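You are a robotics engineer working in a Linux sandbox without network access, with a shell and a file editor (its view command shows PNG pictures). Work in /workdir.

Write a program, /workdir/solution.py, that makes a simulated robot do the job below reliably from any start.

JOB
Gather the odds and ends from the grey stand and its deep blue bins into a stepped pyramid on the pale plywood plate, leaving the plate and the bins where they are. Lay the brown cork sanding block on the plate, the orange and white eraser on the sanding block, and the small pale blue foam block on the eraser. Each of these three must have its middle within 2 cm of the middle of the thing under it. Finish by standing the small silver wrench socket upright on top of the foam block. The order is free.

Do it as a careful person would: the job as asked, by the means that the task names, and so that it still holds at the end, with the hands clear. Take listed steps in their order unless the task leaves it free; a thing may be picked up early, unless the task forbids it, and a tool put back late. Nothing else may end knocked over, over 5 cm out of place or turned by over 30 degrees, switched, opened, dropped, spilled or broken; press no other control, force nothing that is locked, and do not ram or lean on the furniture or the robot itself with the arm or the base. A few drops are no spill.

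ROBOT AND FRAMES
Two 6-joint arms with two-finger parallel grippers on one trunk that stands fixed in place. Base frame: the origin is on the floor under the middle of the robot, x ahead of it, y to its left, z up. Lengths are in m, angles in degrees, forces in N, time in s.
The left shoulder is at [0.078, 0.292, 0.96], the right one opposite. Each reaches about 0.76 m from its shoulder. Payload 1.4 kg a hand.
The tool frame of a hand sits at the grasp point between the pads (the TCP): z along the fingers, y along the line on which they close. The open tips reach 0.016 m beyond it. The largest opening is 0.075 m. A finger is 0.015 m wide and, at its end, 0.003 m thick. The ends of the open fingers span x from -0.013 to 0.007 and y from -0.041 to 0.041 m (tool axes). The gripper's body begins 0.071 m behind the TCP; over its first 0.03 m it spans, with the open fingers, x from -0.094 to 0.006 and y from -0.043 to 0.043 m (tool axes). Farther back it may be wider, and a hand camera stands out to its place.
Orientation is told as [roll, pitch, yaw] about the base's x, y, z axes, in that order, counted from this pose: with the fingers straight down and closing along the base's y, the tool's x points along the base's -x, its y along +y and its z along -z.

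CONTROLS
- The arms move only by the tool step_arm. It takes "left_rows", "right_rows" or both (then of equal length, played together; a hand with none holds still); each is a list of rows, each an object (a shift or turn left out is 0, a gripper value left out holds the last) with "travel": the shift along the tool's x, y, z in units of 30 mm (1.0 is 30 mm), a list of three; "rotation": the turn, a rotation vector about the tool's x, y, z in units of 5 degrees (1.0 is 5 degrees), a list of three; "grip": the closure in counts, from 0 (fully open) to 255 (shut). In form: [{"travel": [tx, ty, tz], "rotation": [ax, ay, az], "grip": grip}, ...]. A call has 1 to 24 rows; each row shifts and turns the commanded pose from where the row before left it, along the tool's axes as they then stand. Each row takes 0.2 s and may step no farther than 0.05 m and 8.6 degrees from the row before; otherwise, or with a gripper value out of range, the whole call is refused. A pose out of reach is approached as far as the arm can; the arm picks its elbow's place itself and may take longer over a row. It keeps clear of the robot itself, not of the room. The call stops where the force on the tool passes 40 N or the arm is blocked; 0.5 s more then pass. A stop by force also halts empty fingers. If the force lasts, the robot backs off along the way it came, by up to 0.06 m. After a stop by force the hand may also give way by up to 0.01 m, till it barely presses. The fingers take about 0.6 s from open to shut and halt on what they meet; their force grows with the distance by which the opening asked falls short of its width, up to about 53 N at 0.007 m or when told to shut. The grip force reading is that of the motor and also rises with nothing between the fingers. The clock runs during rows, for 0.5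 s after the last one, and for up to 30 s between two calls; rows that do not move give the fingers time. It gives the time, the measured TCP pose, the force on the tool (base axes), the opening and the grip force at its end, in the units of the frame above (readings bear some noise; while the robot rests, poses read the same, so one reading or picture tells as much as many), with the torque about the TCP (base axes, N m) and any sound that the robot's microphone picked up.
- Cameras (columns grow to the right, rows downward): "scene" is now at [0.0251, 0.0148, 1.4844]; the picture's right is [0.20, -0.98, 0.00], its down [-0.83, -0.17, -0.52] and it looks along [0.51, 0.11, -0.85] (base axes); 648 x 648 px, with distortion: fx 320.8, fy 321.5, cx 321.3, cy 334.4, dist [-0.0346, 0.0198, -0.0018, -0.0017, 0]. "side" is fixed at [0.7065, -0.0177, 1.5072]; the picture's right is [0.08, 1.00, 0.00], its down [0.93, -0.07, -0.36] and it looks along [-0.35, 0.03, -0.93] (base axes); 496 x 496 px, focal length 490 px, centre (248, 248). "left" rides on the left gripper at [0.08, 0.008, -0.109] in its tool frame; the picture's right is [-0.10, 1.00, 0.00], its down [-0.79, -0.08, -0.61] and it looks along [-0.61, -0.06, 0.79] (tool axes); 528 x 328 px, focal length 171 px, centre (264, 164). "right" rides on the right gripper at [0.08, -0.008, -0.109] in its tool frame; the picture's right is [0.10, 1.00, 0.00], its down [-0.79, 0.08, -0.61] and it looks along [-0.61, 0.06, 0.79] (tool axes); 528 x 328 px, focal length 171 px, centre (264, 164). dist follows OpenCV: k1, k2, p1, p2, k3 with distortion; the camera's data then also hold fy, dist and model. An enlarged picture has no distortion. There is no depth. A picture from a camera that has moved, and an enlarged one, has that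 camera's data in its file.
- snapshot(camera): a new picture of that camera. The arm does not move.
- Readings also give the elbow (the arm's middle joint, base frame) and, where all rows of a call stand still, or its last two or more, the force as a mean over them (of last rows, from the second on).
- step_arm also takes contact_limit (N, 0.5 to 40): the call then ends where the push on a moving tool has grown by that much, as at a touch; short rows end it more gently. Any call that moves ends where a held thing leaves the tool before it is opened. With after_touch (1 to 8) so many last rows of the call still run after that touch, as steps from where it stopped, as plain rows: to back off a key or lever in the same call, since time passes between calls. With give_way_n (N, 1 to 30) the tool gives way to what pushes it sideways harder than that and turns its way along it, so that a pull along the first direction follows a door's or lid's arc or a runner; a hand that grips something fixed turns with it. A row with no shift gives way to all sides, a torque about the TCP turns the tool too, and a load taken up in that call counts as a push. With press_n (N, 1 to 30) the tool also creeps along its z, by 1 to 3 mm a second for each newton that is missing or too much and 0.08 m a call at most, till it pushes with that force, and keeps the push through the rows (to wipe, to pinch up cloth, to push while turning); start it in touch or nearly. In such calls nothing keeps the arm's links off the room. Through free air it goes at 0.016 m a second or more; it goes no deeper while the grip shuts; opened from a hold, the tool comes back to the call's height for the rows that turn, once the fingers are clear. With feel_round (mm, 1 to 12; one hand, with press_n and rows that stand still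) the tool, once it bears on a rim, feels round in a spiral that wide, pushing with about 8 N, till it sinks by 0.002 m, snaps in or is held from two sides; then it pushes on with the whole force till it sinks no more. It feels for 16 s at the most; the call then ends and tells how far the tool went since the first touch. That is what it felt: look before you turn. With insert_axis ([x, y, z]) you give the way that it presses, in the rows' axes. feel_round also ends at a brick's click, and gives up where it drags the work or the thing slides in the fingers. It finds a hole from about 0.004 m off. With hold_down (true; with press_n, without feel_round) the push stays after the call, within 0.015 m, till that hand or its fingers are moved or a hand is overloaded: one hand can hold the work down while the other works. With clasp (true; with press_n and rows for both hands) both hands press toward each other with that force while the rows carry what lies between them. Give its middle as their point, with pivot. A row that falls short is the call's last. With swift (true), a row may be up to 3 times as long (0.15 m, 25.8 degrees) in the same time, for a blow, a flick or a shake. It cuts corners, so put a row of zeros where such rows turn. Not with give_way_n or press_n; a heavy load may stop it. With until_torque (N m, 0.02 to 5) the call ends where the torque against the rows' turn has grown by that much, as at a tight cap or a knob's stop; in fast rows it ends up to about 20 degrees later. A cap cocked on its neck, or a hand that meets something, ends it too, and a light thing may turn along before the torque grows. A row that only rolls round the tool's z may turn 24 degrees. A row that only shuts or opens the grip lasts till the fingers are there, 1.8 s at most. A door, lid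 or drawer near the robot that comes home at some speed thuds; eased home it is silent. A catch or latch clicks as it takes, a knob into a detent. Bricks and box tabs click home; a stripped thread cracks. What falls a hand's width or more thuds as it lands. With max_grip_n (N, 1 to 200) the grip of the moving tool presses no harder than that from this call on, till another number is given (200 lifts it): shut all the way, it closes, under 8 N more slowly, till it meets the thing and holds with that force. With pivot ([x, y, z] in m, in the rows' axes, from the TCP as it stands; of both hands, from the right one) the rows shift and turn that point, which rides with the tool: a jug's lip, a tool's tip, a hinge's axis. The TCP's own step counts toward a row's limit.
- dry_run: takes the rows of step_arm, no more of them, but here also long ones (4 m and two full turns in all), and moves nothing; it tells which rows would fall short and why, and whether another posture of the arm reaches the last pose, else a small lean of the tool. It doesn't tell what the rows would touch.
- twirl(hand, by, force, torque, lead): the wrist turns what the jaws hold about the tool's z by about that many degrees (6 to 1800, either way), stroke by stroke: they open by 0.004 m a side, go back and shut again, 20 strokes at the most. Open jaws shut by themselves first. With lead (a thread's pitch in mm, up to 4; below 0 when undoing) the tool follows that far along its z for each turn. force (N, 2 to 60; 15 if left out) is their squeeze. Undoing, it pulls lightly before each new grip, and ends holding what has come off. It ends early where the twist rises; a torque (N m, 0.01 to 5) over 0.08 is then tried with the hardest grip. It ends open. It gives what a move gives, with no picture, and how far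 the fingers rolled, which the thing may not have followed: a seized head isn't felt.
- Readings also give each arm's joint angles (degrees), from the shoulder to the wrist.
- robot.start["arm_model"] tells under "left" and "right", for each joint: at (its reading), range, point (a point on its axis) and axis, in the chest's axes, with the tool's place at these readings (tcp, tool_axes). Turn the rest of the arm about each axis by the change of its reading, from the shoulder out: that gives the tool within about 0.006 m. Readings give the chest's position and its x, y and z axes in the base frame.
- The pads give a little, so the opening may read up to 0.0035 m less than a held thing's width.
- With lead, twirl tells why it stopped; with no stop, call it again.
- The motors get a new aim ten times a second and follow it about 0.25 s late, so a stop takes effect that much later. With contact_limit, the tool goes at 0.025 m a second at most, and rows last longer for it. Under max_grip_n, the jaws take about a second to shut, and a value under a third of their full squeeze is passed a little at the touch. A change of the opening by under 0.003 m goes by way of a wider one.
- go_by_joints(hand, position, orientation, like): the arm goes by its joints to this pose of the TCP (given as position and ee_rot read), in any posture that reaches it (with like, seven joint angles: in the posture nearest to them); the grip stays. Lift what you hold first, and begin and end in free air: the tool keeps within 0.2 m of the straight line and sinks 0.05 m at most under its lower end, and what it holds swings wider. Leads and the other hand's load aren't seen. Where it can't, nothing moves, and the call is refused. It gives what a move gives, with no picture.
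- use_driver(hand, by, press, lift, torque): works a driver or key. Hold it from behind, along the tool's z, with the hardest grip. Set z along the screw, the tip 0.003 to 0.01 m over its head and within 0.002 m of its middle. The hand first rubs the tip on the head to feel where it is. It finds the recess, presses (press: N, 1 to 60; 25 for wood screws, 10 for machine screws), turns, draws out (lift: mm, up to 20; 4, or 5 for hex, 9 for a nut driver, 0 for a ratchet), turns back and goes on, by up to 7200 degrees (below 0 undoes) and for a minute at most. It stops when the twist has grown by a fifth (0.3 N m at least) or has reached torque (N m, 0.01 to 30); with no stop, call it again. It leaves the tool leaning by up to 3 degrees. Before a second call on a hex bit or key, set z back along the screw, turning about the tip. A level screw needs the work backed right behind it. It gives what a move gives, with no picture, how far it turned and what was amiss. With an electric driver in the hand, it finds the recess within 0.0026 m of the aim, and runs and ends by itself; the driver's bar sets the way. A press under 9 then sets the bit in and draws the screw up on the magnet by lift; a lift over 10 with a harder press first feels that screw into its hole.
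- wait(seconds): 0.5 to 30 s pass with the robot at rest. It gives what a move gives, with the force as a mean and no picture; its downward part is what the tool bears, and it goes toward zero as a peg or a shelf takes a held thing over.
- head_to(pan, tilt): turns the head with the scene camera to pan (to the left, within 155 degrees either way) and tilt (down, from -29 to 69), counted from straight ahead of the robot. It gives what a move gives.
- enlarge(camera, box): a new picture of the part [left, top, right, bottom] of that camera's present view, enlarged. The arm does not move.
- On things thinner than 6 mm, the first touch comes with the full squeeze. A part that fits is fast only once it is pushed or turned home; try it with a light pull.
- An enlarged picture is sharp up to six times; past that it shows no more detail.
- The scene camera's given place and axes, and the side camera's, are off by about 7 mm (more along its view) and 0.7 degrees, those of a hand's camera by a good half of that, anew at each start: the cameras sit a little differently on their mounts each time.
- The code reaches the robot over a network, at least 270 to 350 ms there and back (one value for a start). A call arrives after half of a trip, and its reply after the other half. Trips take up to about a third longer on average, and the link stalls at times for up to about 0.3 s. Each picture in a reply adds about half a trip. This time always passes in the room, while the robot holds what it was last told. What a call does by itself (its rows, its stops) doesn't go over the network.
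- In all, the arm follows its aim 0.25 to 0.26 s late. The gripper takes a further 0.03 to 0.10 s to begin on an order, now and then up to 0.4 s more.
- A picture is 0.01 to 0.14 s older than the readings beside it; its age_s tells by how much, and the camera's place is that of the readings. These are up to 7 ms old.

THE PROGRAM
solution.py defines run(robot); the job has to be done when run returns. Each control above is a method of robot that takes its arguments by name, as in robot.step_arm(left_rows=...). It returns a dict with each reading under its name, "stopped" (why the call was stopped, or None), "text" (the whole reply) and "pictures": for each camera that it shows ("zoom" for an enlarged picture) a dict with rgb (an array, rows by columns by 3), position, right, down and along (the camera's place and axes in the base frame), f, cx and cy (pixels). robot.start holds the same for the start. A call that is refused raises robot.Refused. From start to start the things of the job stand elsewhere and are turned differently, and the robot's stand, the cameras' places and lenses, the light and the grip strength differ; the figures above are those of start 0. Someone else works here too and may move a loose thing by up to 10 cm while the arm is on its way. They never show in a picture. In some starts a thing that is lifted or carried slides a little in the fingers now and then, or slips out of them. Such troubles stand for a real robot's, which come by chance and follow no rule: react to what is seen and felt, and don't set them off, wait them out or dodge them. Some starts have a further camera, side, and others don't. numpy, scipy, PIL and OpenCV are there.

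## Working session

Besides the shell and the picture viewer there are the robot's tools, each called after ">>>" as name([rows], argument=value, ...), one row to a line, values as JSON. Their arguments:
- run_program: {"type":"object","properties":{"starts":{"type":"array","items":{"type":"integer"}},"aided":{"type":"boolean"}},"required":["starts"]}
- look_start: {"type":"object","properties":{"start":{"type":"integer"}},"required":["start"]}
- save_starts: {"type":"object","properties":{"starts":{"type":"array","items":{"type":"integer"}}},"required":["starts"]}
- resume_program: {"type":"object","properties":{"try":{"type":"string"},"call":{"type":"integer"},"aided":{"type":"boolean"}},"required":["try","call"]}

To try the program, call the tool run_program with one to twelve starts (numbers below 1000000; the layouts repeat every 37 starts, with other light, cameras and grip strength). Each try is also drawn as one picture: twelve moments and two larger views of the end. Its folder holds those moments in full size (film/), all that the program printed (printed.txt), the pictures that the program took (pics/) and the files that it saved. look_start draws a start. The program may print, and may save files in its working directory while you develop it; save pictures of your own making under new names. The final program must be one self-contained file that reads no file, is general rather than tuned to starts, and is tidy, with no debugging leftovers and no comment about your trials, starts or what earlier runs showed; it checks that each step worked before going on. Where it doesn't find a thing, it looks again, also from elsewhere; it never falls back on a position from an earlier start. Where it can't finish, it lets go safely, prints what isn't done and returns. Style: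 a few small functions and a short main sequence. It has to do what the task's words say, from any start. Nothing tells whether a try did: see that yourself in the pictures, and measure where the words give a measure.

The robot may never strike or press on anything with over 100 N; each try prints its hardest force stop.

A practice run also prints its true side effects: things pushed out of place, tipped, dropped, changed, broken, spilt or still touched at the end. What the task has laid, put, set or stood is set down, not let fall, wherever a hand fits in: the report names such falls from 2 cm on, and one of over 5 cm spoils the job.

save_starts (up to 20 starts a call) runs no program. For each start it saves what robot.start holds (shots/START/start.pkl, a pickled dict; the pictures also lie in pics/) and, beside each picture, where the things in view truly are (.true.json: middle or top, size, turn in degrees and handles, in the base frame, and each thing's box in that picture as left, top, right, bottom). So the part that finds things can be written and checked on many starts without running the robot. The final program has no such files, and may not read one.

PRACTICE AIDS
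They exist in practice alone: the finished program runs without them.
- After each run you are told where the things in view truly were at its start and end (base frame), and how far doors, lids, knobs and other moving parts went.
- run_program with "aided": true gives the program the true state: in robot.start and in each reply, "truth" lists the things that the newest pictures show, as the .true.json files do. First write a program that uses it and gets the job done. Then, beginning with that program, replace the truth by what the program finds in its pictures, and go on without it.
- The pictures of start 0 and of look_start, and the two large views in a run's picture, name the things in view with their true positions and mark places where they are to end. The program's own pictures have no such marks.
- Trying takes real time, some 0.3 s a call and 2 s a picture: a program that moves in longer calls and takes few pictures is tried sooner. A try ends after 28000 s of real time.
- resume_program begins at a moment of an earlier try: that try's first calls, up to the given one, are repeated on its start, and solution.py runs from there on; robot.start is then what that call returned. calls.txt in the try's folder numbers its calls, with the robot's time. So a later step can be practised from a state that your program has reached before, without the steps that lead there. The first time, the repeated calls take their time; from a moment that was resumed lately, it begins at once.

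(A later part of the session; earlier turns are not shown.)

```bash
cd /workdir; cat src/a_base.py src/c_arm.py
```

```text
"""Stack cork block, eraser, foam block and wrench socket on the plywood plate.

The head camera surveys the stand. The hand cameras then guide every grip and every
set-down, and the same pictures calibrate the arms, whose readings are off by degrees.
"""
import contextlib
import functools
import itertools
from collections import namedtuple

import cv2
import numpy as np
from scipy.spatial.transform import Rotation

UP = np.array([0.0, 0.0, 1.0])
STAND_TOP = 0.600
WORK_AREA = np.array([(0.20, -0.58), (0.82, 0.48)])
STACK = ["plate", "block", "eraser", "foam", "socket"]
SIZES = {"plate": (0.160, 0.090, 0.012), "block": (0.110, 0.062, 0.030),
         "eraser": (0.062, 0.022, 0.012), "foam": (0.035, 0.025, 0.022),
         "socket": (0.0185, 0.0185, 0.028), "bin": (0.235, 0.150, 0.125)}
ROUNDING = {"plate": 0.0, "block": 0.003, "eraser": 0.001, "foam": 0.0005, "bin": 0.002}
BIN_FLOOR = 0.004
# A bin's walls as (low corner, high corner); the low front wall is at +x.
BIN_WALLS = [((-0.1175, -0.075, -0.0625), (0.1175, -0.072, 0.0625)),
             ((-0.1175, 0.072, -0.0625), (0.1175, 0.075, 0.0625)),
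             ((-0.1175, -0.075, -0.0625), (-0.1090, 0.075, 0.0625)),
             ((0.1135, -0.075, -0.0625), (0.1175, 0.075, 0.0))]

WIDEST = 0.075
FINGERS_DOWN = np.diag([-1.0, 1.0, -1.0])
# Sections of a finger in the tool frame: z, least x, greatest x, thickness.
FINGER = np.array([(0.016, -0.010, 0.005, 0.0043), (-0.008, -0.028, 0.005, 0.0081),
                   (-0.02, -0.037, 0.005, 0.0123), (-0.04, -0.058, 0.006, 0.0197),
                   (-0.06, -0.094, 0.007, 0.026), (-0.075, -0.094, 0.007, 0.026)])


class Trouble(Exception):
    """A step did not work out."""


# ---------------------------------------------------------------- geometry

def turn(vector):
    return Rotation.from_rotvec(vector).as_matrix()


def turn_vector(matrix):
    return Rotation.from_matrix(matrix).as_rotvec()


def about(axis, degrees):
    """Rotation, or rotations, about the x (0), y (1) or z (2) axis."""
    angle, i, j = np.radians(degrees), (axis + 1) % 3, (axis + 2) % 3
    matrix = np.zeros(np.shape(angle) + (3, 3))
    matrix[..., axis, axis] = 1.0
    matrix[..., i, i] = matrix[..., j, j] = np.cos(angle)
    matrix[..., j, i], matrix[..., i, j] = np.sin(angle), -np.sin(angle)
    return matrix


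def length(v):
    return np.linalg.norm(v, axis=-1)


def unit(v):
    return v / np.maximum(length(v), 1e-12)[..., None]


def ramp(value, zero, one):
    return np.clip((value - zero) / (one - zero), 0.0, 1.0)


def grid(*axes):
    return np.stack(np.meshgrid(*axes, indexing="ij"), -1).reshape(-1, len(axes)).astype(float)


def pose_of(position=(0, 0, 0), axes=np.eye(3)):
    """The 4 x 4 matrix, or matrices, of a pose."""
    position, axes = np.asarray(position, float), np.asarray(axes, float)
    pose = np.zeros(np.broadcast_shapes(position.shape[:-1], axes.shape[:-2]) + (4, 4))
    pose[..., :3, :3], pose[..., :3, 3], pose[..., 3, 3] = axes, position, 1.0
    return pose


def apply(pose, points):
    return np.asarray(points) @ np.swapaxes(pose[..., :3, :3], -1, -2) + pose[..., None, :3, 3]


def nudged(pose, twist):
    """The pose shifted by twist[:3] and turned about its own origin by twist[3:]."""
    return pose_of(pose[..., :3, 3] + twist[..., :3], turn(twist[..., 3:]) @ pose[..., :3, :3])


def raised(pose, height, slant=0.0):
    """The pose lifted; past the first 25 mm it also drifts sideways by `slant` times the height."""
    return pose_of(pose[..., :3, 3] + height * UP + np.maximum(height - 0.025, 0) * slant, pose[..., :3, :3])


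def twist_between(a, b):
    rotation = b[..., :3, :3] @ np.swapaxes(a[..., :3, :3], -1, -2)
    return np.concatenate([b[..., :3, 3] - a[..., :3, 3], turn_vector(rotation)], -1)


def straight(a, b, count=20):
    return nudged(a, np.linspace(0, 1, count)[:, None] * twist_between(a, b))


def lever(arm):
    """Turns a twist about one point into the same motion told about a point `arm` away."""
    matrix = np.eye(6)
    matrix[:3, 3:] = np.cross(np.eye(3), arm).T
    return matrix


def spread(shift, height, tilt, yaw):
    """Covariance of a twist from standard deviations in metres and degrees."""
    return np.diag(np.r_[shift, shift, height, np.radians([tilt, tilt, yaw])] ** 2)


def hidden_by(boxes, eye, points):
    """Which points lie behind or inside one of the boxes, each (pose, half size)."""
    hidden = np.zeros(len(points), bool)
    for pose, half in boxes:
        start = (eye - pose[:3, 3]) @ pose[:3, :3]
        way = (points - eye) @ pose[:3, :3] + 1e-12
        a, b = (-half - start) / way, (half - start) / way
        enter, leave = np.minimum(a, b).max(1), np.maximum(a, b).min(1)
        hidden |= (enter < leave) & (enter < 1) & (leave > 0)
    return hidden


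def distance_to(boxes, points):
    """Distance of each point from the nearest box; negative inside."""
    least = np.ones(points.shape[:-1], np.float32)
    low, high = points.reshape(-1, 3).min(0), points.reshape(-1, 3).max(0)
    for pose, half in boxes:
        reach = np.abs(pose[:3, :3]) @ half + 0.04
        if np.all(pose[:3, 3] + reach > low) and np.all(pose[:3, 3] - reach < high):
            x, y, z = (np.abs(points @ np.float32(axis) - float(pose[:3, 3] @ axis)) - float(size)
                       for axis, size in zip(pose[:3, :3].T, half))
            outside = np.sqrt(np.maximum(x, 0) ** 2 + np.maximum(y, 0) ** 2 + np.maximum(z, 0) ** 2)
            least = np.minimum(least, outside + np.minimum(np.maximum(np.maximum(x, y), z), 0))
    return least


# ---------------------------------------------------------------- shapes

class Thing:
    """A box of known size. The pose is that of its middle."""

    def __init__(self, kind, pose):
        self.kind, self.pose = kind, pose
        self.half = np.array(SIZES[kind]) / 2

    def correct(self, twist):
        self.pose = nudged(self.pose, twist)

    @property
    def colour(self):
        return self.kind

    @property
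    def middle(self):
        return self.pose[:3, 3]

    @property
    def top(self):
        return self.middle[2] + self.extent(UP)

    @property
    def foot(self):
        return self.middle[2] - self.extent(UP)

    def extent(self, way):
        """How far it reaches from its middle in a direction."""
        return np.abs(way @ self.pose[:3, :3]) @ self.half

    def covers(self, points, margin=0.0):
        """Whether it is over or under the points."""
        offset = (points - self.middle) * (1, 1, 0)
        return np.all(np.abs(offset @ self.pose[:3, :3]) < self.half + margin, -1)

    def boxes(self, grow=0.0):
        return [(self.pose, self.half + grow)]

    def outline(self, eye, pose):
        """Short pieces (n x 2 x 3) of the edges seen from eye and, on the silhouette, the way out."""
        pieces, outward = [], []
        for a, b, out in self.edges((eye - pose[:3, 3]) @ pose[:3, :3]):
            cuts = np.linspace(a, b, int(np.clip(length(b - a) / 0.012, 1, 6)) + 1)
            pieces += list(zip(cuts, cuts[1:]))
            outward += [out] * (len(cuts) - 1)
        return apply(pose, np.array(pieces)), np.array(outward) @ pose[:3, :3].T

    def edges(self, eye):
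        radius = ROUNDING[self.kind]
        for along, signs in itertools.product(range(3), grid((-1, 1), (-1, 1))):
            normals = np.eye(3)[[(along + 1) % 3, (along + 2) % 3]] * signs[:, None]
            corner, way = normals.sum(0), np.eye(3)[along]
            middle = corner * (self.half - radius)
            facing = normals @ (eye - middle) > 0
            if facing.any() and not (facing.all() and self.kind == "block"):
                out = corner if facing.all() else np.cross(way, eye - middle)
                middle = middle + radius * unit(out) * np.sign(out @ corner)
                reach = way * (self.half - radius - 0.001)
                yield middle - reach, middle + reach, corner * (not facing.all())

    def marks(self, eye, pose, gap):
        """Points that should show its own colour from eye, and points that should not."""
        pieces, outward = self.outline(eye, pose)
        outer = outward.any(1)
        a, b = pieces[outer, 0], pieces[outer, 1]
        out = unit(np.cross(b - a, eye - a))
        out *= np.sign((outward[outer] * out).sum(1, keepdims=True))
        depth = min(0.012, 0.7 * np.median(self.half))
        inside, outside = (np.vstack([a + part * (b - a) + side * (gap + away * depth) * out
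                                      for part, away in ((0.2, 0.0), (0.8, 0.35), (0.5, 1.0))]) for side in (-1, 1))
        if self.kind == "eraser":
            along = (inside - pose[:3, 3]) @ pose[:3, 0] / self.half[0]
            inside, outside = inside[along < 0.2], np.vstack([outside, inside[along > 0.5]])
        return inside, outside

    def neutral_marks(self):
        """Points in its own frame that must look white or grey."""
        return self.half * grid((0.6, 0.8), (-0.4, 0, 0.4), [0]) if self.kind == "eraser" else np.zeros((0, 3))


class Bin(Thing):
    """An open box with a low front wall."""

    def boxes(self, grow=0.0):
        return [(self.pose @ pose_of(np.add(low, high) / 2), np.subtract(high, low) / 2 + grow)
                for low, high in BIN_WALLS]

    def edges(self, eye):
        for a, b, out in super().edges(np.r_[eye[:2], max(eye[2], self.half[2] + 0.001)]):
            low_rim = min(a[2], b[2]) > 0 and min(a[0], b[0]) > 0
            yield (a * (1, 1, 0), b * (1, 1, 0), out) if low_rim else (a, b, out)


class Tube(Thing):
    """The socket: a cylinder along z. Upright it shows a dark hole, on its side only glints."""

    @property
    def colour(self):
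        return "hole" if abs(self.pose[2, 2]) > 0.6 else "glint"

    def extent(self, way):
        local = np.abs(way @ self.pose[:3, :3])
        return self.half[0] * np.hypot(local[0], local[1]) + self.half[2] * local[2]

    def edges(self, eye):
        radius, end = self.half[0], UP * self.half[2] * np.sign(eye[2])
        ring = about(2, np.degrees(np.arctan2(eye[1], eye[0])) + np.arange(-90, 271, 30))[:, :, 0]
        end_in_view = abs(eye[2]) - self.half[2] > 0.2 * length(eye)
        for k, (a, b) in enumerate(zip(1.02 * radius * ring, 1.02 * radius * ring[1:])):
            if k < 6:
                yield a - end, b - end, a - end
            if k < 6 or end_in_view:
                yield a + end, b + end, (a + end) * (k >= 6 or not end_in_view)
            if end_in_view:
                yield 0.76 * a + end, 0.76 * b + end, 0 * a
        for side in ring[[0, 6]] * radius:
            yield side - 0.9 * end, side + 0.9 * end, side

    def neutral_marks(self):
        return grid([0], [0], (-0.008, -0.003, 0.003, 0.008))

    def marks(self, eye, pose, gap):
        if self.colour == "glint":
            return super().marks(eye, pose, 0.003)[0], super().marks(eye, pose, 0.012)[1]
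        end = UP * self.half[2] * np.sign((eye - pose[:3, 3]) @ pose[:3, 2])
        ring = about(2, np.arange(0, 360, 20))[:, :, 0]
        return [apply(pose, np.vstack([radius * ring for radius in radii]) + end)
                for radii in ((0.002, 0.005), (0.0085, 0.012))]


class Fingers(Thing):
    """Both fingers as the hand's own camera sees them."""

    def __init__(self, opening, pose):
        self.kind, self.pose, self.half = "fingers", pose, np.full(3, 0.004)
        z, back, front, thickness = FINGER.T
        sections = [np.c_[x, opening / 2 + y, z] for x in (back, front) for y in (0 * z + 0.001, thickness)]
        self.corners = np.array([np.multiply(sections, (1, side, 1)) for side in (1, -1)])

    def edges(self, eye):
        for (inner, _, tip, outer), out in zip(self.corners, np.array([(0, 1, 0), (0, -1, 0)])):
            yield tip[0] - 0.001 * out, outer[0] - 0.001 * out, UP
            yield from ((a, b, -out) for a, b in zip(inner, inner[1:3]))
            yield from ((a, b, out) for a, b in zip(outer, outer[1:4]))


def make_thing(kind, pose):
    return {"bin": Bin, "socket": Tube}.get(kind, Thing)(kind, pose)


# ---------------------------------------------------------------- arms and cameras

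class Linkage:
    """Kinematics of one arm in degrees: a yaw, three pitches, a yaw and a roll."""
    AXES = (2, 1, 1, 1, 2, 0)
    LEAST_BEND = 7.0

    def __init__(self, start, hand):
        model, joints = start["arm_model"][hand], [0, 1, 3, 4, 5, 6]
        points, axes, ranges, at = (np.array(model[key])[joints] for key in ("point", "axis", "range", "at"))
        chest = pose_of(start["chest position"], np.transpose(start["chest axes"]))
        points, axes = apply(chest, points), unit(axes @ chest[:3, :3].T)
        tool = chest @ pose_of(model["tcp"], np.transpose(model["tool_axes"]))
        wrist = points[4] + axes[4] * ((points[5] - points[4]) @ axes[4])
        self.base = np.r_[points[0, :2], points[1, 2]]
        self.links = np.r_[0, length(np.diff([self.base, *points[1:4], wrist], axis=0)), 0]
        self.to_tool = pose_of(axes=about(1, 90)) @ pose_of((tool[:3, 3] - wrist) @ tool[:3, :3])
        angles = self.angles(tool)
        signs = np.sign((self.motions(angles)[3:].T * axes).sum(1))
        self.limits = np.sort(angles[:, None] + signs[:, None] * (ranges - at[:, None]), 1)
        self.limits[2, 0] = max(self.limits[2, 0], self.LEAST_BEND)

    def frames(self, angles):
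        steps = [pose_of((link, 0, 0), about(axis, angles[..., k]))
                 for k, (link, axis) in enumerate(zip(self.links, self.AXES))]
        return list(itertools.accumulate([pose_of(self.base)] + steps, np.matmul))[1:]

    def pose(self, angles):
        return self.frames(angles)[-1] @ self.to_tool

    def motions(self, angles):
        """The tool's twist for one degree of each joint, as columns."""
        frames, tool = self.frames(angles), self.pose(angles)[:3, 3]
        axes = np.array([frame[:3, axis] for frame, axis in zip(frames, self.AXES)])
        return np.radians(np.hstack([np.cross(axes, [tool - frame[:3, 3] for frame in frames]), axes])).T

    def angles(self, pose):
        """Joint angles for tool poses; the elbow comes out straight where one is out of reach."""
        _, offset, upper, fore, short, _ = self.links
        wrist = pose @ np.linalg.inv(self.to_tool)
        x, y, z = (wrist[..., k, 3] - self.base[k] for k in range(3))
        yaw = np.arctan2(y, x)
        local = about(2, -np.degrees(yaw)) @ wrist[..., :3, :3]
        pitch = np.pi / 2 - np.arctan2(local[..., 0, 0], -local[..., 2, 0])
        out, down = np.hypot(x, y) - offset - short * np.cos(pitch), -z - short * np.sin(pitch)
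        bend = np.arccos(np.clip((out ** 2 + down ** 2 - upper ** 2 - fore ** 2) / (2 * upper * fore), -1, 1))
        shoulder = np.arctan2(down, out) - np.arctan2(fore * np.sin(bend), upper + fore * np.cos(bend))
        return np.degrees(np.stack([yaw, shoulder, bend, pitch - shoulder - bend,
                                    np.arcsin(np.clip(local[..., 1, 0], -1, 1)),
                                    np.arctan2(-local[..., 1, 2], local[..., 1, 1])], -1))

    def margin(self, angles):
        return np.minimum(angles - self.limits[:, 0], self.limits[:, 1] - angles).min(-1)


class Unknown:
    """Six numbers that the pictures reveal bit by bit."""

    def __init__(self):
        self.value = np.zeros(6)

    def correct(self, change):
        self.value = self.value + change


class Belief:
    """Kalman filter over the things' poses and the robot's errors, six numbers to a part."""

    def __init__(self):
        self.slots, self.covariance = {}, np.zeros((0, 0))

    def loosen(self, part, covariance, keep=1.0):
        """Adds doubt about a part, after keeping only so much of its former error."""
        if part not in self.slots:
            self.slots[part] = slice(len(self.covariance), len(self.covariance) + 6)
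            self.covariance = np.pad(self.covariance, (0, 6))
        slot = self.slots[part]
        self.covariance[slot] *= keep
        self.covariance[:, slot] *= keep
        self.covariance[slot, slot] += covariance

    def matrix(self, links):
        matrix = np.zeros((6, len(self.covariance)))
        for part, link in links.items():
            matrix[:, self.slots[part]] = link
        return matrix

    def doubt(self, links):
        """Covariance of a twist that depends on the parts through the matrices in `links`."""
        return self.matrix(links) @ self.covariance @ self.matrix(links).T

    def update(self, links, prior, found):
        shared = self.covariance @ self.matrix(links).T
        change = shared @ np.linalg.solve(prior, found.twist)
        gain = found.information @ np.linalg.inv(np.eye(6) + prior @ found.information)
        self.covariance = self.covariance - shared @ (gain + gain.T) @ shared.T / 2
        for part, slot in self.slots.items():
            part.correct(change[slot])


def enlarged(robot, camera, pose, points):
    """An enlarged picture of the part of a camera's view that holds these points."""
    picture = robot.start["pictures"][camera]
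    pixels, (rows, columns) = View(picture, pose).pixels(points), picture["rgb"].shape[:2]
    half = int(np.clip(np.ptp(pixels, axis=0).max() / 2, rows / 12, rows // 2))
    x, y = np.clip((pixels.min(0) + pixels.max(0)) / 2, half, (columns - half, rows - half)).astype(int).tolist()
    return robot.enlarge(camera=camera, box=[x - half, y - half, x + half, y + half])["pictures"]["zoom"]


class Head:
    """The head camera."""

    def __init__(self, robot, belief):
        self.robot, self.error, self.white = robot, Unknown(), None
        belief.loosen(self.error, spread(0.007, 0.009, 0.6, 0.6))

    def camera(self):
        return nudged(camera_pose(self.robot.start["pictures"]["scene"]), self.error.value)

    def camera_errors(self):
        return {self.error: np.eye(6)}

    def close_up(self, points):
        view = View(enlarged(self.robot, "scene", self.camera(), points), self.camera())
        self.white = view.balance(points.mean(0), self.white)
        return view


class Arm:
    """One arm: where it truly is, and how to get it to a true pose in spite of its friction."""
    FRICTION = np.array([0.23, 0.85, 0.4, 0.3, 0.27, 0.27])  # degrees that a joint stops short
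    STRETCH = np.array([0, -0.5, 1, -0.5, 0, 0])  # a motion that a nearly straight arm reads poorly
    DRIFT = spread(0.0025, 0.0025, 0.5, 0.5)  # the part of its error that changes with posture

    def __init__(self, robot, hand, belief):
        self.robot, self.hand, self.belief = robot, hand, belief
        self.side = 1 if hand == "left" else -1
        self.linkage = Linkage(robot.start, hand)
        self.offsets, self.drift = Unknown(), Unknown()
        self.read(robot.start)
        self.aim = self.angles
        self.ways, self.friction, self.sag = np.zeros(6), self.FRICTION, np.zeros(6)
        self.held, self.white, self.mount_known = None, None, False
        picture = robot.start["pictures"][hand]
        self.mount = np.linalg.inv(self.linkage.pose(self.angles)) @ camera_pose(picture)
        self.view(picture, WORK_AREA.mean(0))
        self.forget_errors()

    def forget_errors(self):
        """The joints' offsets tilt the hand by degrees but shift the fingertips only a little."""
        places = pose_of(grid((0.35, 0.55), [0.15 * self.side], [0.65]), FINGERS_DOWN)
        shifts = np.vstack([self.linkage.motions(angles)[:3] for angles in self.linkage.angles(places)])
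        information = np.diag(np.array([1.0, 2.0, 3.0, 4.0, 2.0, 2.0]) ** -2) + shifts.T @ shifts / 0.009 ** 2
        for part, covariance in ((self.offsets, np.linalg.inv(information)), (self.drift, self.DRIFT)):
            part.value = np.zeros(6)
            self.belief.loosen(part, covariance, keep=0.0)

    def read(self, reply):
        axes = Rotation.from_euler("xyz", reply[self.hand + "_ee_rot"], degrees=True).as_matrix() @ FINGERS_DOWN
        self.angles = self.linkage.angles(pose_of(reply[self.hand + "_position"], axes))
        self.opening = reply[self.hand + "_grip_width"]

    def pose_at(self, angles):
        """The tool's true pose at these joint readings."""
        return nudged(self.linkage.pose(angles + self.offsets.value), self.drift.value)

    def angles_for(self, pose):
        return self.linkage.angles(nudged(pose, -self.drift.value)) - self.offsets.value

    def margin(self, pose):
        """Degrees between the joints and their limits at true poses; negative out of reach."""
        angles = self.angles_for(pose)
        return np.minimum(self.linkage.margin(angles), angles[..., 2] + self.offsets.value[2] - Linkage.LEAST_BEND)

    def pose(self):
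        return self.pose_at(self.angles)

    def camera(self):
        return self.pose() @ self.mount

    def camera_errors(self):
        to_camera = lever(self.pose()[:3, :3] @ self.mount[:3, 3])
        return {self.offsets: to_camera @ self.linkage.motions(self.angles + self.offsets.value), self.drift: to_camera}

    def view(self, picture, spot):
        """The hand camera's picture in the tool frame. The open fingers tell how the camera sits."""
        view = View(picture, self.camera())
        self.white = view.balance(spot, self.white)
        view.pose, fingers = self.mount, Fingers(self.opening, pose_of())
        if not self.mount_known and self.opening > WIDEST - 0.002 and view.focal < 250:
            link = -lever(-view.eye)
            found = fit(view, fingers, [], link @ spread(0.0035, 0.0035, 0.4, 0.4) @ link.T)
            self.mount_known = found.strength > 0.55
            if self.mount_known:
                view.pose = self.mount = nudged(self.mount, np.linalg.solve(link, found.twist))
        for finger in fingers.corners:
            view.mask(finger[:, :4].reshape(-1, 3))
            view.mask(finger[:, 3:].reshape(-1, 3))
        view.mask(grid((-0.094, 0.007), (-0.05, 0.05), (-0.058, -0.16)))
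        return view

    def close_up(self, points):
        view = self.view(enlarged(self.robot, self.hand, self.camera(), points), points.mean(0))
        self.hide_load(view)
        return view

    def hide_load(self, view):
        """Masks the held thing in a view in the tool frame, and takes that view into the base frame."""
        if self.held:
            view.mask(apply(self.held.pose, grid(*[(-1, 1)] * 3) * self.held.half))
        view.pose = self.camera()

    def step(self, rows, **options):
        """Plays rows. Gives why the robot stopped early, if it did."""
        for first in range(0, len(rows), 24):
            before = self.angles
            reply = self.robot.step_arm(**{self.hand + "_rows": rows[first:first + 24]}, **options)
            self.read(reply)
            keep = np.exp(-np.abs(self.angles - before).max() / 50)
            self.drift.value *= keep
            self.belief.loosen(self.drift, (1 - keep ** 2) * self.DRIFT, keep)
            if reply["stopped"]:
                self.aim = self.angles + self.sag
                return reply["stopped"]
        return None

    def rows_along(self, aims, pace):
        """Rows that take the command through these joint angles at `pace` metres a row."""
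        poses = self.linkage.pose(aims)
        twists = twist_between(poses[:-1], poses[1:])
        effort = np.r_[0, np.maximum(length(twists[:, :3]) / pace, length(twists[:, 3:]) / 0.125).cumsum()]
        marks = np.linspace(0, effort[-1], int(effort[-1]) + 2)
        poses = self.linkage.pose(np.stack([np.interp(marks, effort, joint) for joint in aims.T], 1))
        return [{"travel": (step[:3, 3] / 0.03).tolist(), "rotation": np.degrees(turn_vector(step[:3, :3]) / 5).tolist()}
                for step in np.linalg.inv(poses[:-1]) @ poses[1:]]

    def follow(self, path, pace=0.03, free=True):
        """Moves through joint readings. Each joint is led by its friction, learnt in free air."""
        aims = [self.aim]
        for before, angles in zip([self.angles, *path], path):
            self.ways = np.clip(self.ways + (angles - before) / 0.08, -1, 1)
            aims.append(np.clip(angles + self.ways * self.friction + self.sag, *(self.linkage.limits + (-3, 0)).T))
        self.aim = aims[-1]
        stopped = self.step(self.rows_along(np.array(aims), pace) + [{}])
        if stopped:
            raise Trouble(f"the {self.hand} arm stopped: {stopped}")
        miss = path[-1] - self.angles
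        miss -= ramp(self.angles[2], 35, 15) * miss[2] * self.STRETCH
        if free and np.abs(miss).max() < 2.5:
            self.sag = self.sag + 0.5 * miss
            self.friction = np.clip(self.friction + 0.2 * miss * self.ways, 0.3 * self.FRICTION, 1.6 * self.FRICTION)

    def move(self, goal, pace=0.015, free=True):
        """Straight to a true pose."""
        path = straight(self.pose(), goal)
        if self.margin(path[-1]) < -2:
            raise Trouble(f"the {self.hand} arm cannot reach there")
        self.follow(self.angles_for(path[1:]), pace, free)

    def settle(self, goal, tolerance, free=True):
        """Corrects until the tool is within `tolerance` of the goal sideways, twice that in height."""
        for _ in range(4):
            if length((self.pose() - goal)[:3, 3] * (1, 1, 0.5)) < tolerance:
                break
            self.move(goal, free=free)

    def grip(self, opening, force=200):
        stopped = self.step([{"grip": round(255 * (1 - opening / WIDEST))}, {}], max_grip_n=force)
        if stopped:
            raise Trouble(f"the {self.hand} fingers stopped: {stopped}")
```

```bash
cd /workdir; cat src/e_plan.py
```

```text
# ---------------------------------------------------------------- planning

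Grip = namedtuple("Grip", "pose contact forward width cost")
Plan = namedtuple("Plan", "cost arm opening grasp release")  # the tool in the thing's frame; the thing at its goal
NO_PLAN = Plan(np.inf, None, None, None, None)
GRIP_FORCE = {"block": 50, "eraser": 25, "foam": 20, "socket": 30}


def points_along(*path):
    return np.vstack([np.linspace(a, b, int(length(np.subtract(b, a)) / 0.005) + 2) for a, b in zip(path, path[1:])])


@functools.lru_cache(maxsize=32)
def finger_points(opening):
    """Points on the long inner edges of the fingers, which sweep in as they close."""
    return np.vstack([points_along(*edge[1:]) for finger in Fingers(opening, pose_of()).corners for edge in finger[::2]])


@functools.lru_cache(maxsize=32)
def hand_points(arm, opening):
    """Points on the edges of fingers, body, motor and camera in the tool frame."""
    parts = [arm.mount[:3, 3] + (0.007, 0, -0.017) + 0.012 * grid(*[(-1, 0, 1)] * 3) @ arm.mount[:3, :3].T,
             points_along((-0.014, 0, -0.121), (0.08, 0, -0.121)), points_along((-0.09, 0, -0.09), (-0.09, 0, -0.125))]
    for (inner, back, tip, front), side in zip(Fingers(opening, pose_of()).corners, (1, -1)):
        parts += [points_along(*back), points_along(*front), points_along(back[4], front[4]),
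                  points_along(inner[0], tip[0]), inner[1:2], tip[1:2],
                  points_along(back[5] * (1, 0, 1), back[5]), points_along(front[5] * (1, 0, 1), front[5]),
                  points_along((-0.094, side * 0.043, -0.095), (0.006, side * 0.043, -0.095)),
                  points_along((-0.044, side * 0.031, -0.095), (-0.044, side * 0.031, -0.2))]
    return np.vstack(parts)


def obstacles(cell, but=None):
    """Boxes for the things, the stand, and what may stand to either side of it."""
    axes = cell.bins[0].pose[:3, :3] if cell.bins else about(2, 90)
    left = max([0.405] + [other.middle @ axes[:, 0] + 0.13 for other in cell.bins])
    right = min([-0.37] + [other.middle @ axes[:, 0] - 0.11 for other in cell.others()])
    middles = [(STAND_TOP - 1) * UP, (left + 1) * axes[:, 0], (right - 1) * axes[:, 0] + UP]
    return cell.boxes(but) + [(pose_of(middle, about(2, yaw_of(axes))), np.ones(3)) for middle in middles]


def yaw_of(axes):
    """The heading of the x axis or, if that stands steeply, of the y axis."""
    return np.degrees(np.arctan2(*axes[1::-1, 0 if abs(axes[2, 0]) < 0.7 else 1]))


def crowding(poses, points, boxes):
    """Cost of coming near boxes: the fingertips need 3 mm, the rest of the hand 14 mm."""
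    wanted = np.float32(np.interp(-points[:, 2], (-0.012, 0.045), (0.003, 0.014)))
    room = (distance_to(boxes, np.float32(apply(poses, points))) / wanted).reshape(len(poses), -1).min(1)
    return np.where(room > 0.1, 10 * (1 - np.minimum(room, 1)) ** 2, np.inf)


def strain(arm, poses):
    """Cost of working near the arm's limits, at these poses and on the way down to them."""
    cost, steep = np.full(poses.shape[:-2], np.inf), poses[..., 2, 2] < -0.45
    margin = np.minimum(arm.margin(poses[steep]), arm.margin(raised(poses[steep], 0.13)) + 3)
    swing = length(poses[steep][:, :3, 1] - arm.pose()[:3, 1])
    cost[steep] = np.where(margin > 0, 2 * ramp(margin, 16, 0) ** 2 + 0.15 * swing, np.inf)
    return cost


def grip_places(thing, reach):
    """How far from its middle a thing of this half length may be gripped, and the costs."""
    play = reach - 0.011
    shifts = np.linspace(-play, play, 2 * int(play / 0.0095) + 1) if play > 0.0095 else [0.0]
    end = {0.006 - reach: 1.2} if thing.kind in ("eraser", "foam") else {}
    return {**{shift: (shift / 0.035) ** 2 for shift in shifts}, **end}


def grips_on(thing):
    """Ways to hold a thing squarely as it lies."""
    upright = thing.kind == "socket" and abs(thing.pose[2, 2]) > 0.7
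    for heading in about(2, np.arange(0, 360, 15) if upright else yaw_of(thing.pose) + np.arange(0, 360, 90)):
        forward, width = heading[:, 0], 2 * thing.extent(heading[:, 1])
        places = grip_places(thing, thing.extent(forward)) if width < WIDEST - 0.008 else {}
        for pitch, (shift, cost) in itertools.product(range(-44, 57, 4), places.items()):
            axes, slope = heading @ about(1, -pitch) @ FINGERS_DOWN, np.radians(pitch)
            sunk = (grip_depth(thing) - 0.008 * abs(np.sin(slope))) / 2
            contact = np.r_[(thing.middle + shift * forward)[:2], thing.top - sunk]
            pad = np.array([-0.003, 0, 0.016]) - np.array([0.1, 0, 1]) * sunk / np.cos(slope)
            yield Grip(pose_of(contact - axes @ pad, axes), contact, forward, width, cost + (pitch / (25 if upright else 45)) ** 2)


def grip_depth(thing):
    return 0.65 * (thing.top - thing.foot) + 0.001


def leaning_grasps(thing, grip, opening):
    """The grip rolled, turned or made shallower, as beside a wall; the closing fingers square the thing."""
    roll, yaw, lift = grid(np.arange(-18, 19, 3), (-24, -16, -8, -4, 0, 4, 8, 16, 24), (0, 0.005)).T
    slant, depth = np.abs(np.sin(np.radians(roll))) / 2, grip_depth(thing)
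    lift += np.maximum(0, opening * slant - (thing.top - thing.foot - depth - 0.001))
    bite = depth - lift - grip.width * slant
    leans = about(2, yaw) @ turn(np.radians(roll)[:, None] * grip.forward)
    poses = pose_of(grip.contact + lift[:, None] * UP, leans) @ pose_of(-grip.contact) @ grip.pose
    costs = (roll / 10) ** 2 + (yaw / 13) ** 2 + 100 * lift + 4 * ramp(bite, 0.007, 0.003) ** 2
    return poses[bite > 0.003], costs[bite > 0.003]


def openings_for(width):
    """How far the fingers may open round a thing, and the cost of leaving it little room."""
    return {min(WIDEST, width + 2 * play): cost for play, cost in ((0.0045, 1.0), (0.007, 0.4), (0.015, 0.0))}


class Goal:
    """Where a thing is to be set down: in the middle of another thing, or at a spot on the stand."""

    def __init__(self, support=None, spot=None):
        self.support, self.spot = support, spot

    @property
    def level(self):
        return self.support.top if self.support else STAND_TOP

    def pose(self, kind, axes):
        """The thing's pose there for axes relative to the support."""
        axes = about(2, yaw_of(self.support.pose) if self.support else 0) @ axes
        foot = np.r_[(self.support.middle if self.support else self.spot)[:2], self.level]
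        return pose_of(foot + np.multiply.outer(np.abs(axes[..., 2, :]) @ SIZES[kind] / 2, UP), axes)

    def turns(self, kind):
        """The ways in which the thing may lie there, and their costs: flat and in line is best."""
        sides, yaws = SIDES[:2] if self.support else SIDES, np.arange(0, 360, 15)
        askew = np.abs(np.sin(np.radians(yaws))) * (0.0 if kind == "socket" or not self.support else 0.8)
        costs = askew[:, None] + np.array([0.0, 2.0, 6.0, 6.0, 6.0, 6.0])[:len(sides)]
        return (about(2, yaws)[:, None] @ sides).reshape(-1, 3, 3), costs.ravel()


def cheapest(poses, costs, *shapes):
    """Cost and index of the best pose, counting the worst crowding of the shapes, each (points, boxes)."""
    best, order = (np.inf, 0), np.argsort(costs)
    for batch in np.split(order, (8, 32, 96)):
        batch = batch[costs[batch] < best[0]]
        if len(batch):
            best = min(best, *zip(costs[batch] + np.max([crowding(poses[batch], *shape) for shape in shapes], 0), batch))
    return best


def releasing(kind, goal, axes, holds):
    """Tool poses that set a thing down with the tool at `holds` in its frame, and its fall if the tips stick out."""
    poses = goal.pose(kind, axes) @ holds
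    tips = apply(poses, grid(FINGER[0, 1:3], (-0.02, 0.02), FINGER[:1, 0]))
    falls = np.maximum(goal.level + 0.002 - tips[..., 2].min(-1), 0)
    return raised(poses, falls[..., None]), falls


def release_options(arm, kind, goal, holds):
    """Tool poses for all the ways in which the thing may lie at the goal, and their costs."""
    axes, costs = goal.turns(kind)
    poses, falls = releasing(kind, goal, axes, holds[..., None, :, :])
    return poses, costs + strain(arm, poses) + np.where(falls < 0.015, 600 * falls, np.inf)


class Planner:
    """Finds how one of these arms can take a thing, as it now lies, to a goal in one grip."""

    def __init__(self, cell, thing, arms):
        self.thing, self.arms, self.grips = thing, arms, list(grips_on(thing))
        self.to_thing = np.linalg.inv(thing.pose)
        self.holds = self.to_thing @ np.array([grip.pose for grip in self.grips])
        self.everything, self.others = obstacles(cell), obstacles(cell, thing)
        self.grasps = {}

    def grasp(self, arm, k, opening):
        """Cost and pose of the best way to get the fingers round the thing for a grip."""
        if (arm, k, opening) not in self.grasps:
            poses, costs = leaning_grasps(self.thing, self.grips[k], opening)
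            cost, index = cheapest(poses, costs + strain(arm, poses), (hand_points(arm, opening), self.everything),
                                   (finger_points(self.grips[k].width), self.others))
            self.grasps[arm, k, opening] = cost, self.to_thing @ poses[index]
        return self.grasps[arm, k, opening]

    def easiest(self, limit):
        """The least cost of gripping the thing at all, if that is under the limit."""
        for arm, (k, grip) in itertools.product(self.arms, sorted(enumerate(self.grips), key=lambda item: item[1].cost)):
            for opening, tight in openings_for(grip.width).items():
                if grip.cost + tight < limit:
                    limit = min(limit, grip.cost + tight + self.grasp(arm, k, opening)[0])
        return limit

    def plan(self, goal):
        best, options = NO_PLAN, []
        for arm in self.arms:
            releases, costs = release_options(arm, self.thing.kind, goal, self.holds)
            options += [(grip.cost + tight + costs[k], arm, k, opening, releases[k])
                        for k, grip in enumerate(self.grips) for opening, tight in openings_for(grip.width).items()]
        for costs, arm, k, opening, releases in sorted(options, key=lambda option: option[0].min()):
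            if costs.min() >= best.cost:
                break
            cost, grasp = self.grasp(arm, k, opening)
            if cost + costs.min() < best.cost:
                cost, index = cheapest(releases, cost + costs, (hand_points(arm, opening), self.others),
                                       (finger_points(self.grips[k].width), self.others))
                if cost < best.cost:
                    best = Plan(cost, arm, opening, grasp, goal.pose(self.thing.kind, goal.turns(self.thing.kind)[0][index]))
        return best


def free_spots(cell, thing, near):
    """Goals on clear parts of the stand between the things first seen there, those near a point first."""
    axes = about(2, yaw_of(cell.bins[0].pose))
    taken = np.array(cell.seen_on_stand) @ axes
    spots = grid(*(np.arange(low, high, 0.01) for low, high in zip(taken.min(0)[:2], taken.max(0)[:2])), [STAND_TOP]) @ axes.T
    spots = spots[distance_to(cell.boxes(thing, 0.02), np.float32(spots)) > thing.half.max()]
    spots = spots[cell.ground("plate", spots) == STAND_TOP]
    for _ in range(8):
        if len(spots):
            spot = spots[np.argmin(length(spots - near))]
            spots = spots[length(spots - spot) > 0.06]
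            yield Goal(spot=spot)


def plan_route(cell, planner, goal):
    """The first leg of the best way to the goal: straight there or, to grip anew, by way of the stand."""
    thing, plan = planner.thing, planner.plan(goal) if goal else NO_PLAN
    cost, route = plan.cost, (plan, goal)
    for stop in free_spots(cell, thing, cell.things["plate"].middle) if cost > 4.5 else ():
        first = planner.plan(stop)
        if first.cost + 1.5 < cost:
            with supposing(thing, first.release):
                total = first.cost + 1.5 + (Planner(cell, thing, cell.arms).plan(goal).cost if goal else 0.0)
            if total < cost:
                cost, route = total, (first, stop)
    return route


@contextlib.contextmanager
def supposing(thing, pose):
    lying, thing.pose = thing.pose, pose
    yield
    thing.pose = lying


def room_round(cell, thing, pose):
    return distance_to(cell.boxes(thing), np.float32(apply(pose, grid((-1, 1), (-1, 1), (-1, 1)) * thing.half))).min()


def pushes_on(cell, thing):
    """Straight pushes with a fingertip that does not slide: its start, its end, and where the thing ends."""
    inertia = (np.sum(thing.half ** 2) - thing.extent(UP) ** 2) / 3.5
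    least = min(0.003, room_round(cell, thing, thing.pose) - 0.002)
    for yaw, along, slant in grid(yaw_of(thing.pose) + np.arange(0, 360, 90), np.linspace(-0.8, 0.8, 5), (-35, -18, 0, 18, 35)):
        (inward, sideways, _), step = about(2, yaw).T, 0.005 * about(2, yaw + slant)[:, 0]
        point = thing.middle - inward * thing.extent(inward) + along * sideways * thing.extent(sideways)
        pose, start = thing.pose, point - 0.012 * inward
        for count in range(1, 15):
            offset = point - pose[:3, 3]
            spin = np.degrees(np.cross(offset, step)[2] / (inertia + offset @ offset))
            pose, point, slant = pose_of(point + step, about(2, spin)) @ pose_of(-point) @ pose, point + step, slant - spin
            if abs(slant) > 45 or room_round(cell, thing, pose) < max(least, 0.001):
                break
            if count >= 5 and count % 3 == 2:
                yield start, point - 1.2 * step, pose


def awkwardness(cell, thing, pose):
    """A rough cost for gripping the thing at this pose: how near it is to others, how askew in a bin."""
    askew = sum(np.sin(2 * np.radians(yaw_of(pose) - yaw_of(other.pose))) ** 2 for other in cell.bins if other.covers(pose[:3, 3]))
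    return 6 * ramp(room_round(cell, thing, pose), 0.04, 0.0) ** 2 + 2 * askew


def pushing_poses(cell, thing, arm, start, end):
    """Cost and tool poses, from start to end, of the best way to lead the shut fingertips along a push."""
    yaw, pitch, roll = grid(np.arange(0, 360, 15), np.arange(-36, 49, 12), np.arange(-30, 31, 6)).T
    axes = about(2, yaw + yaw_of(cell.bins[0].pose)) @ about(0, roll) @ about(1, -pitch) @ FINGERS_DOWN
    height = thing.foot + 0.003 + np.abs(axes[:, 2, :2]) @ (0.0075, 0.004)
    tips = np.linspace(start, end, 3) * (1, 1, 0) + height[:, None, None] * UP
    poses = pose_of(tips - (axes @ (-0.0025, 0, 0.016))[:, None], axes[:, None])
    costs, points = (pitch / 45) ** 2 + (roll / 30) ** 2 + strain(arm, poses).max(1), hand_points(arm, 0.0)
    usable = np.isfinite(costs)
    if usable.any():
        costs[usable] += crowding(poses[usable, 0], points, thing.boxes())
    cost, index = cheapest(poses, costs, (points, obstacles(cell, thing)))
    return cost, poses[index]


def plan_push(cell, thing, limit):
    """An arm and its poses in the thing's frame for a push after which a grip costs less than the limit."""
    pushes = sorted(((awkwardness(cell, thing, push[2]) + 10 * length(push[1] - push[0]), *push)
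                     for push in pushes_on(cell, thing)), key=lambda push: push[0])
    best, tried = None, []
    for rough, start, end, pose in pushes[:200]:
        if len(tried) > 8 or rough > limit:
            break
        if any(length(twist_between(pose, other) * (1, 1, 0, 0, 0, 0.03)) < 0.018 for other in tried):
            continue
        cost, poses, arm = min(((*pushing_poses(cell, thing, arm, start, end), arm) for arm in cell.arms), key=lambda way: way[0])
        if cost / 2 < limit:
            tried.append(pose)
            with supposing(thing, pose):
                total = cost / 2 + Planner(cell, thing, cell.arms).easiest(limit - cost / 2)
            if total < limit - 0.01:
                best, limit = (arm, np.linalg.inv(thing.pose) @ poses), total
    return best
```

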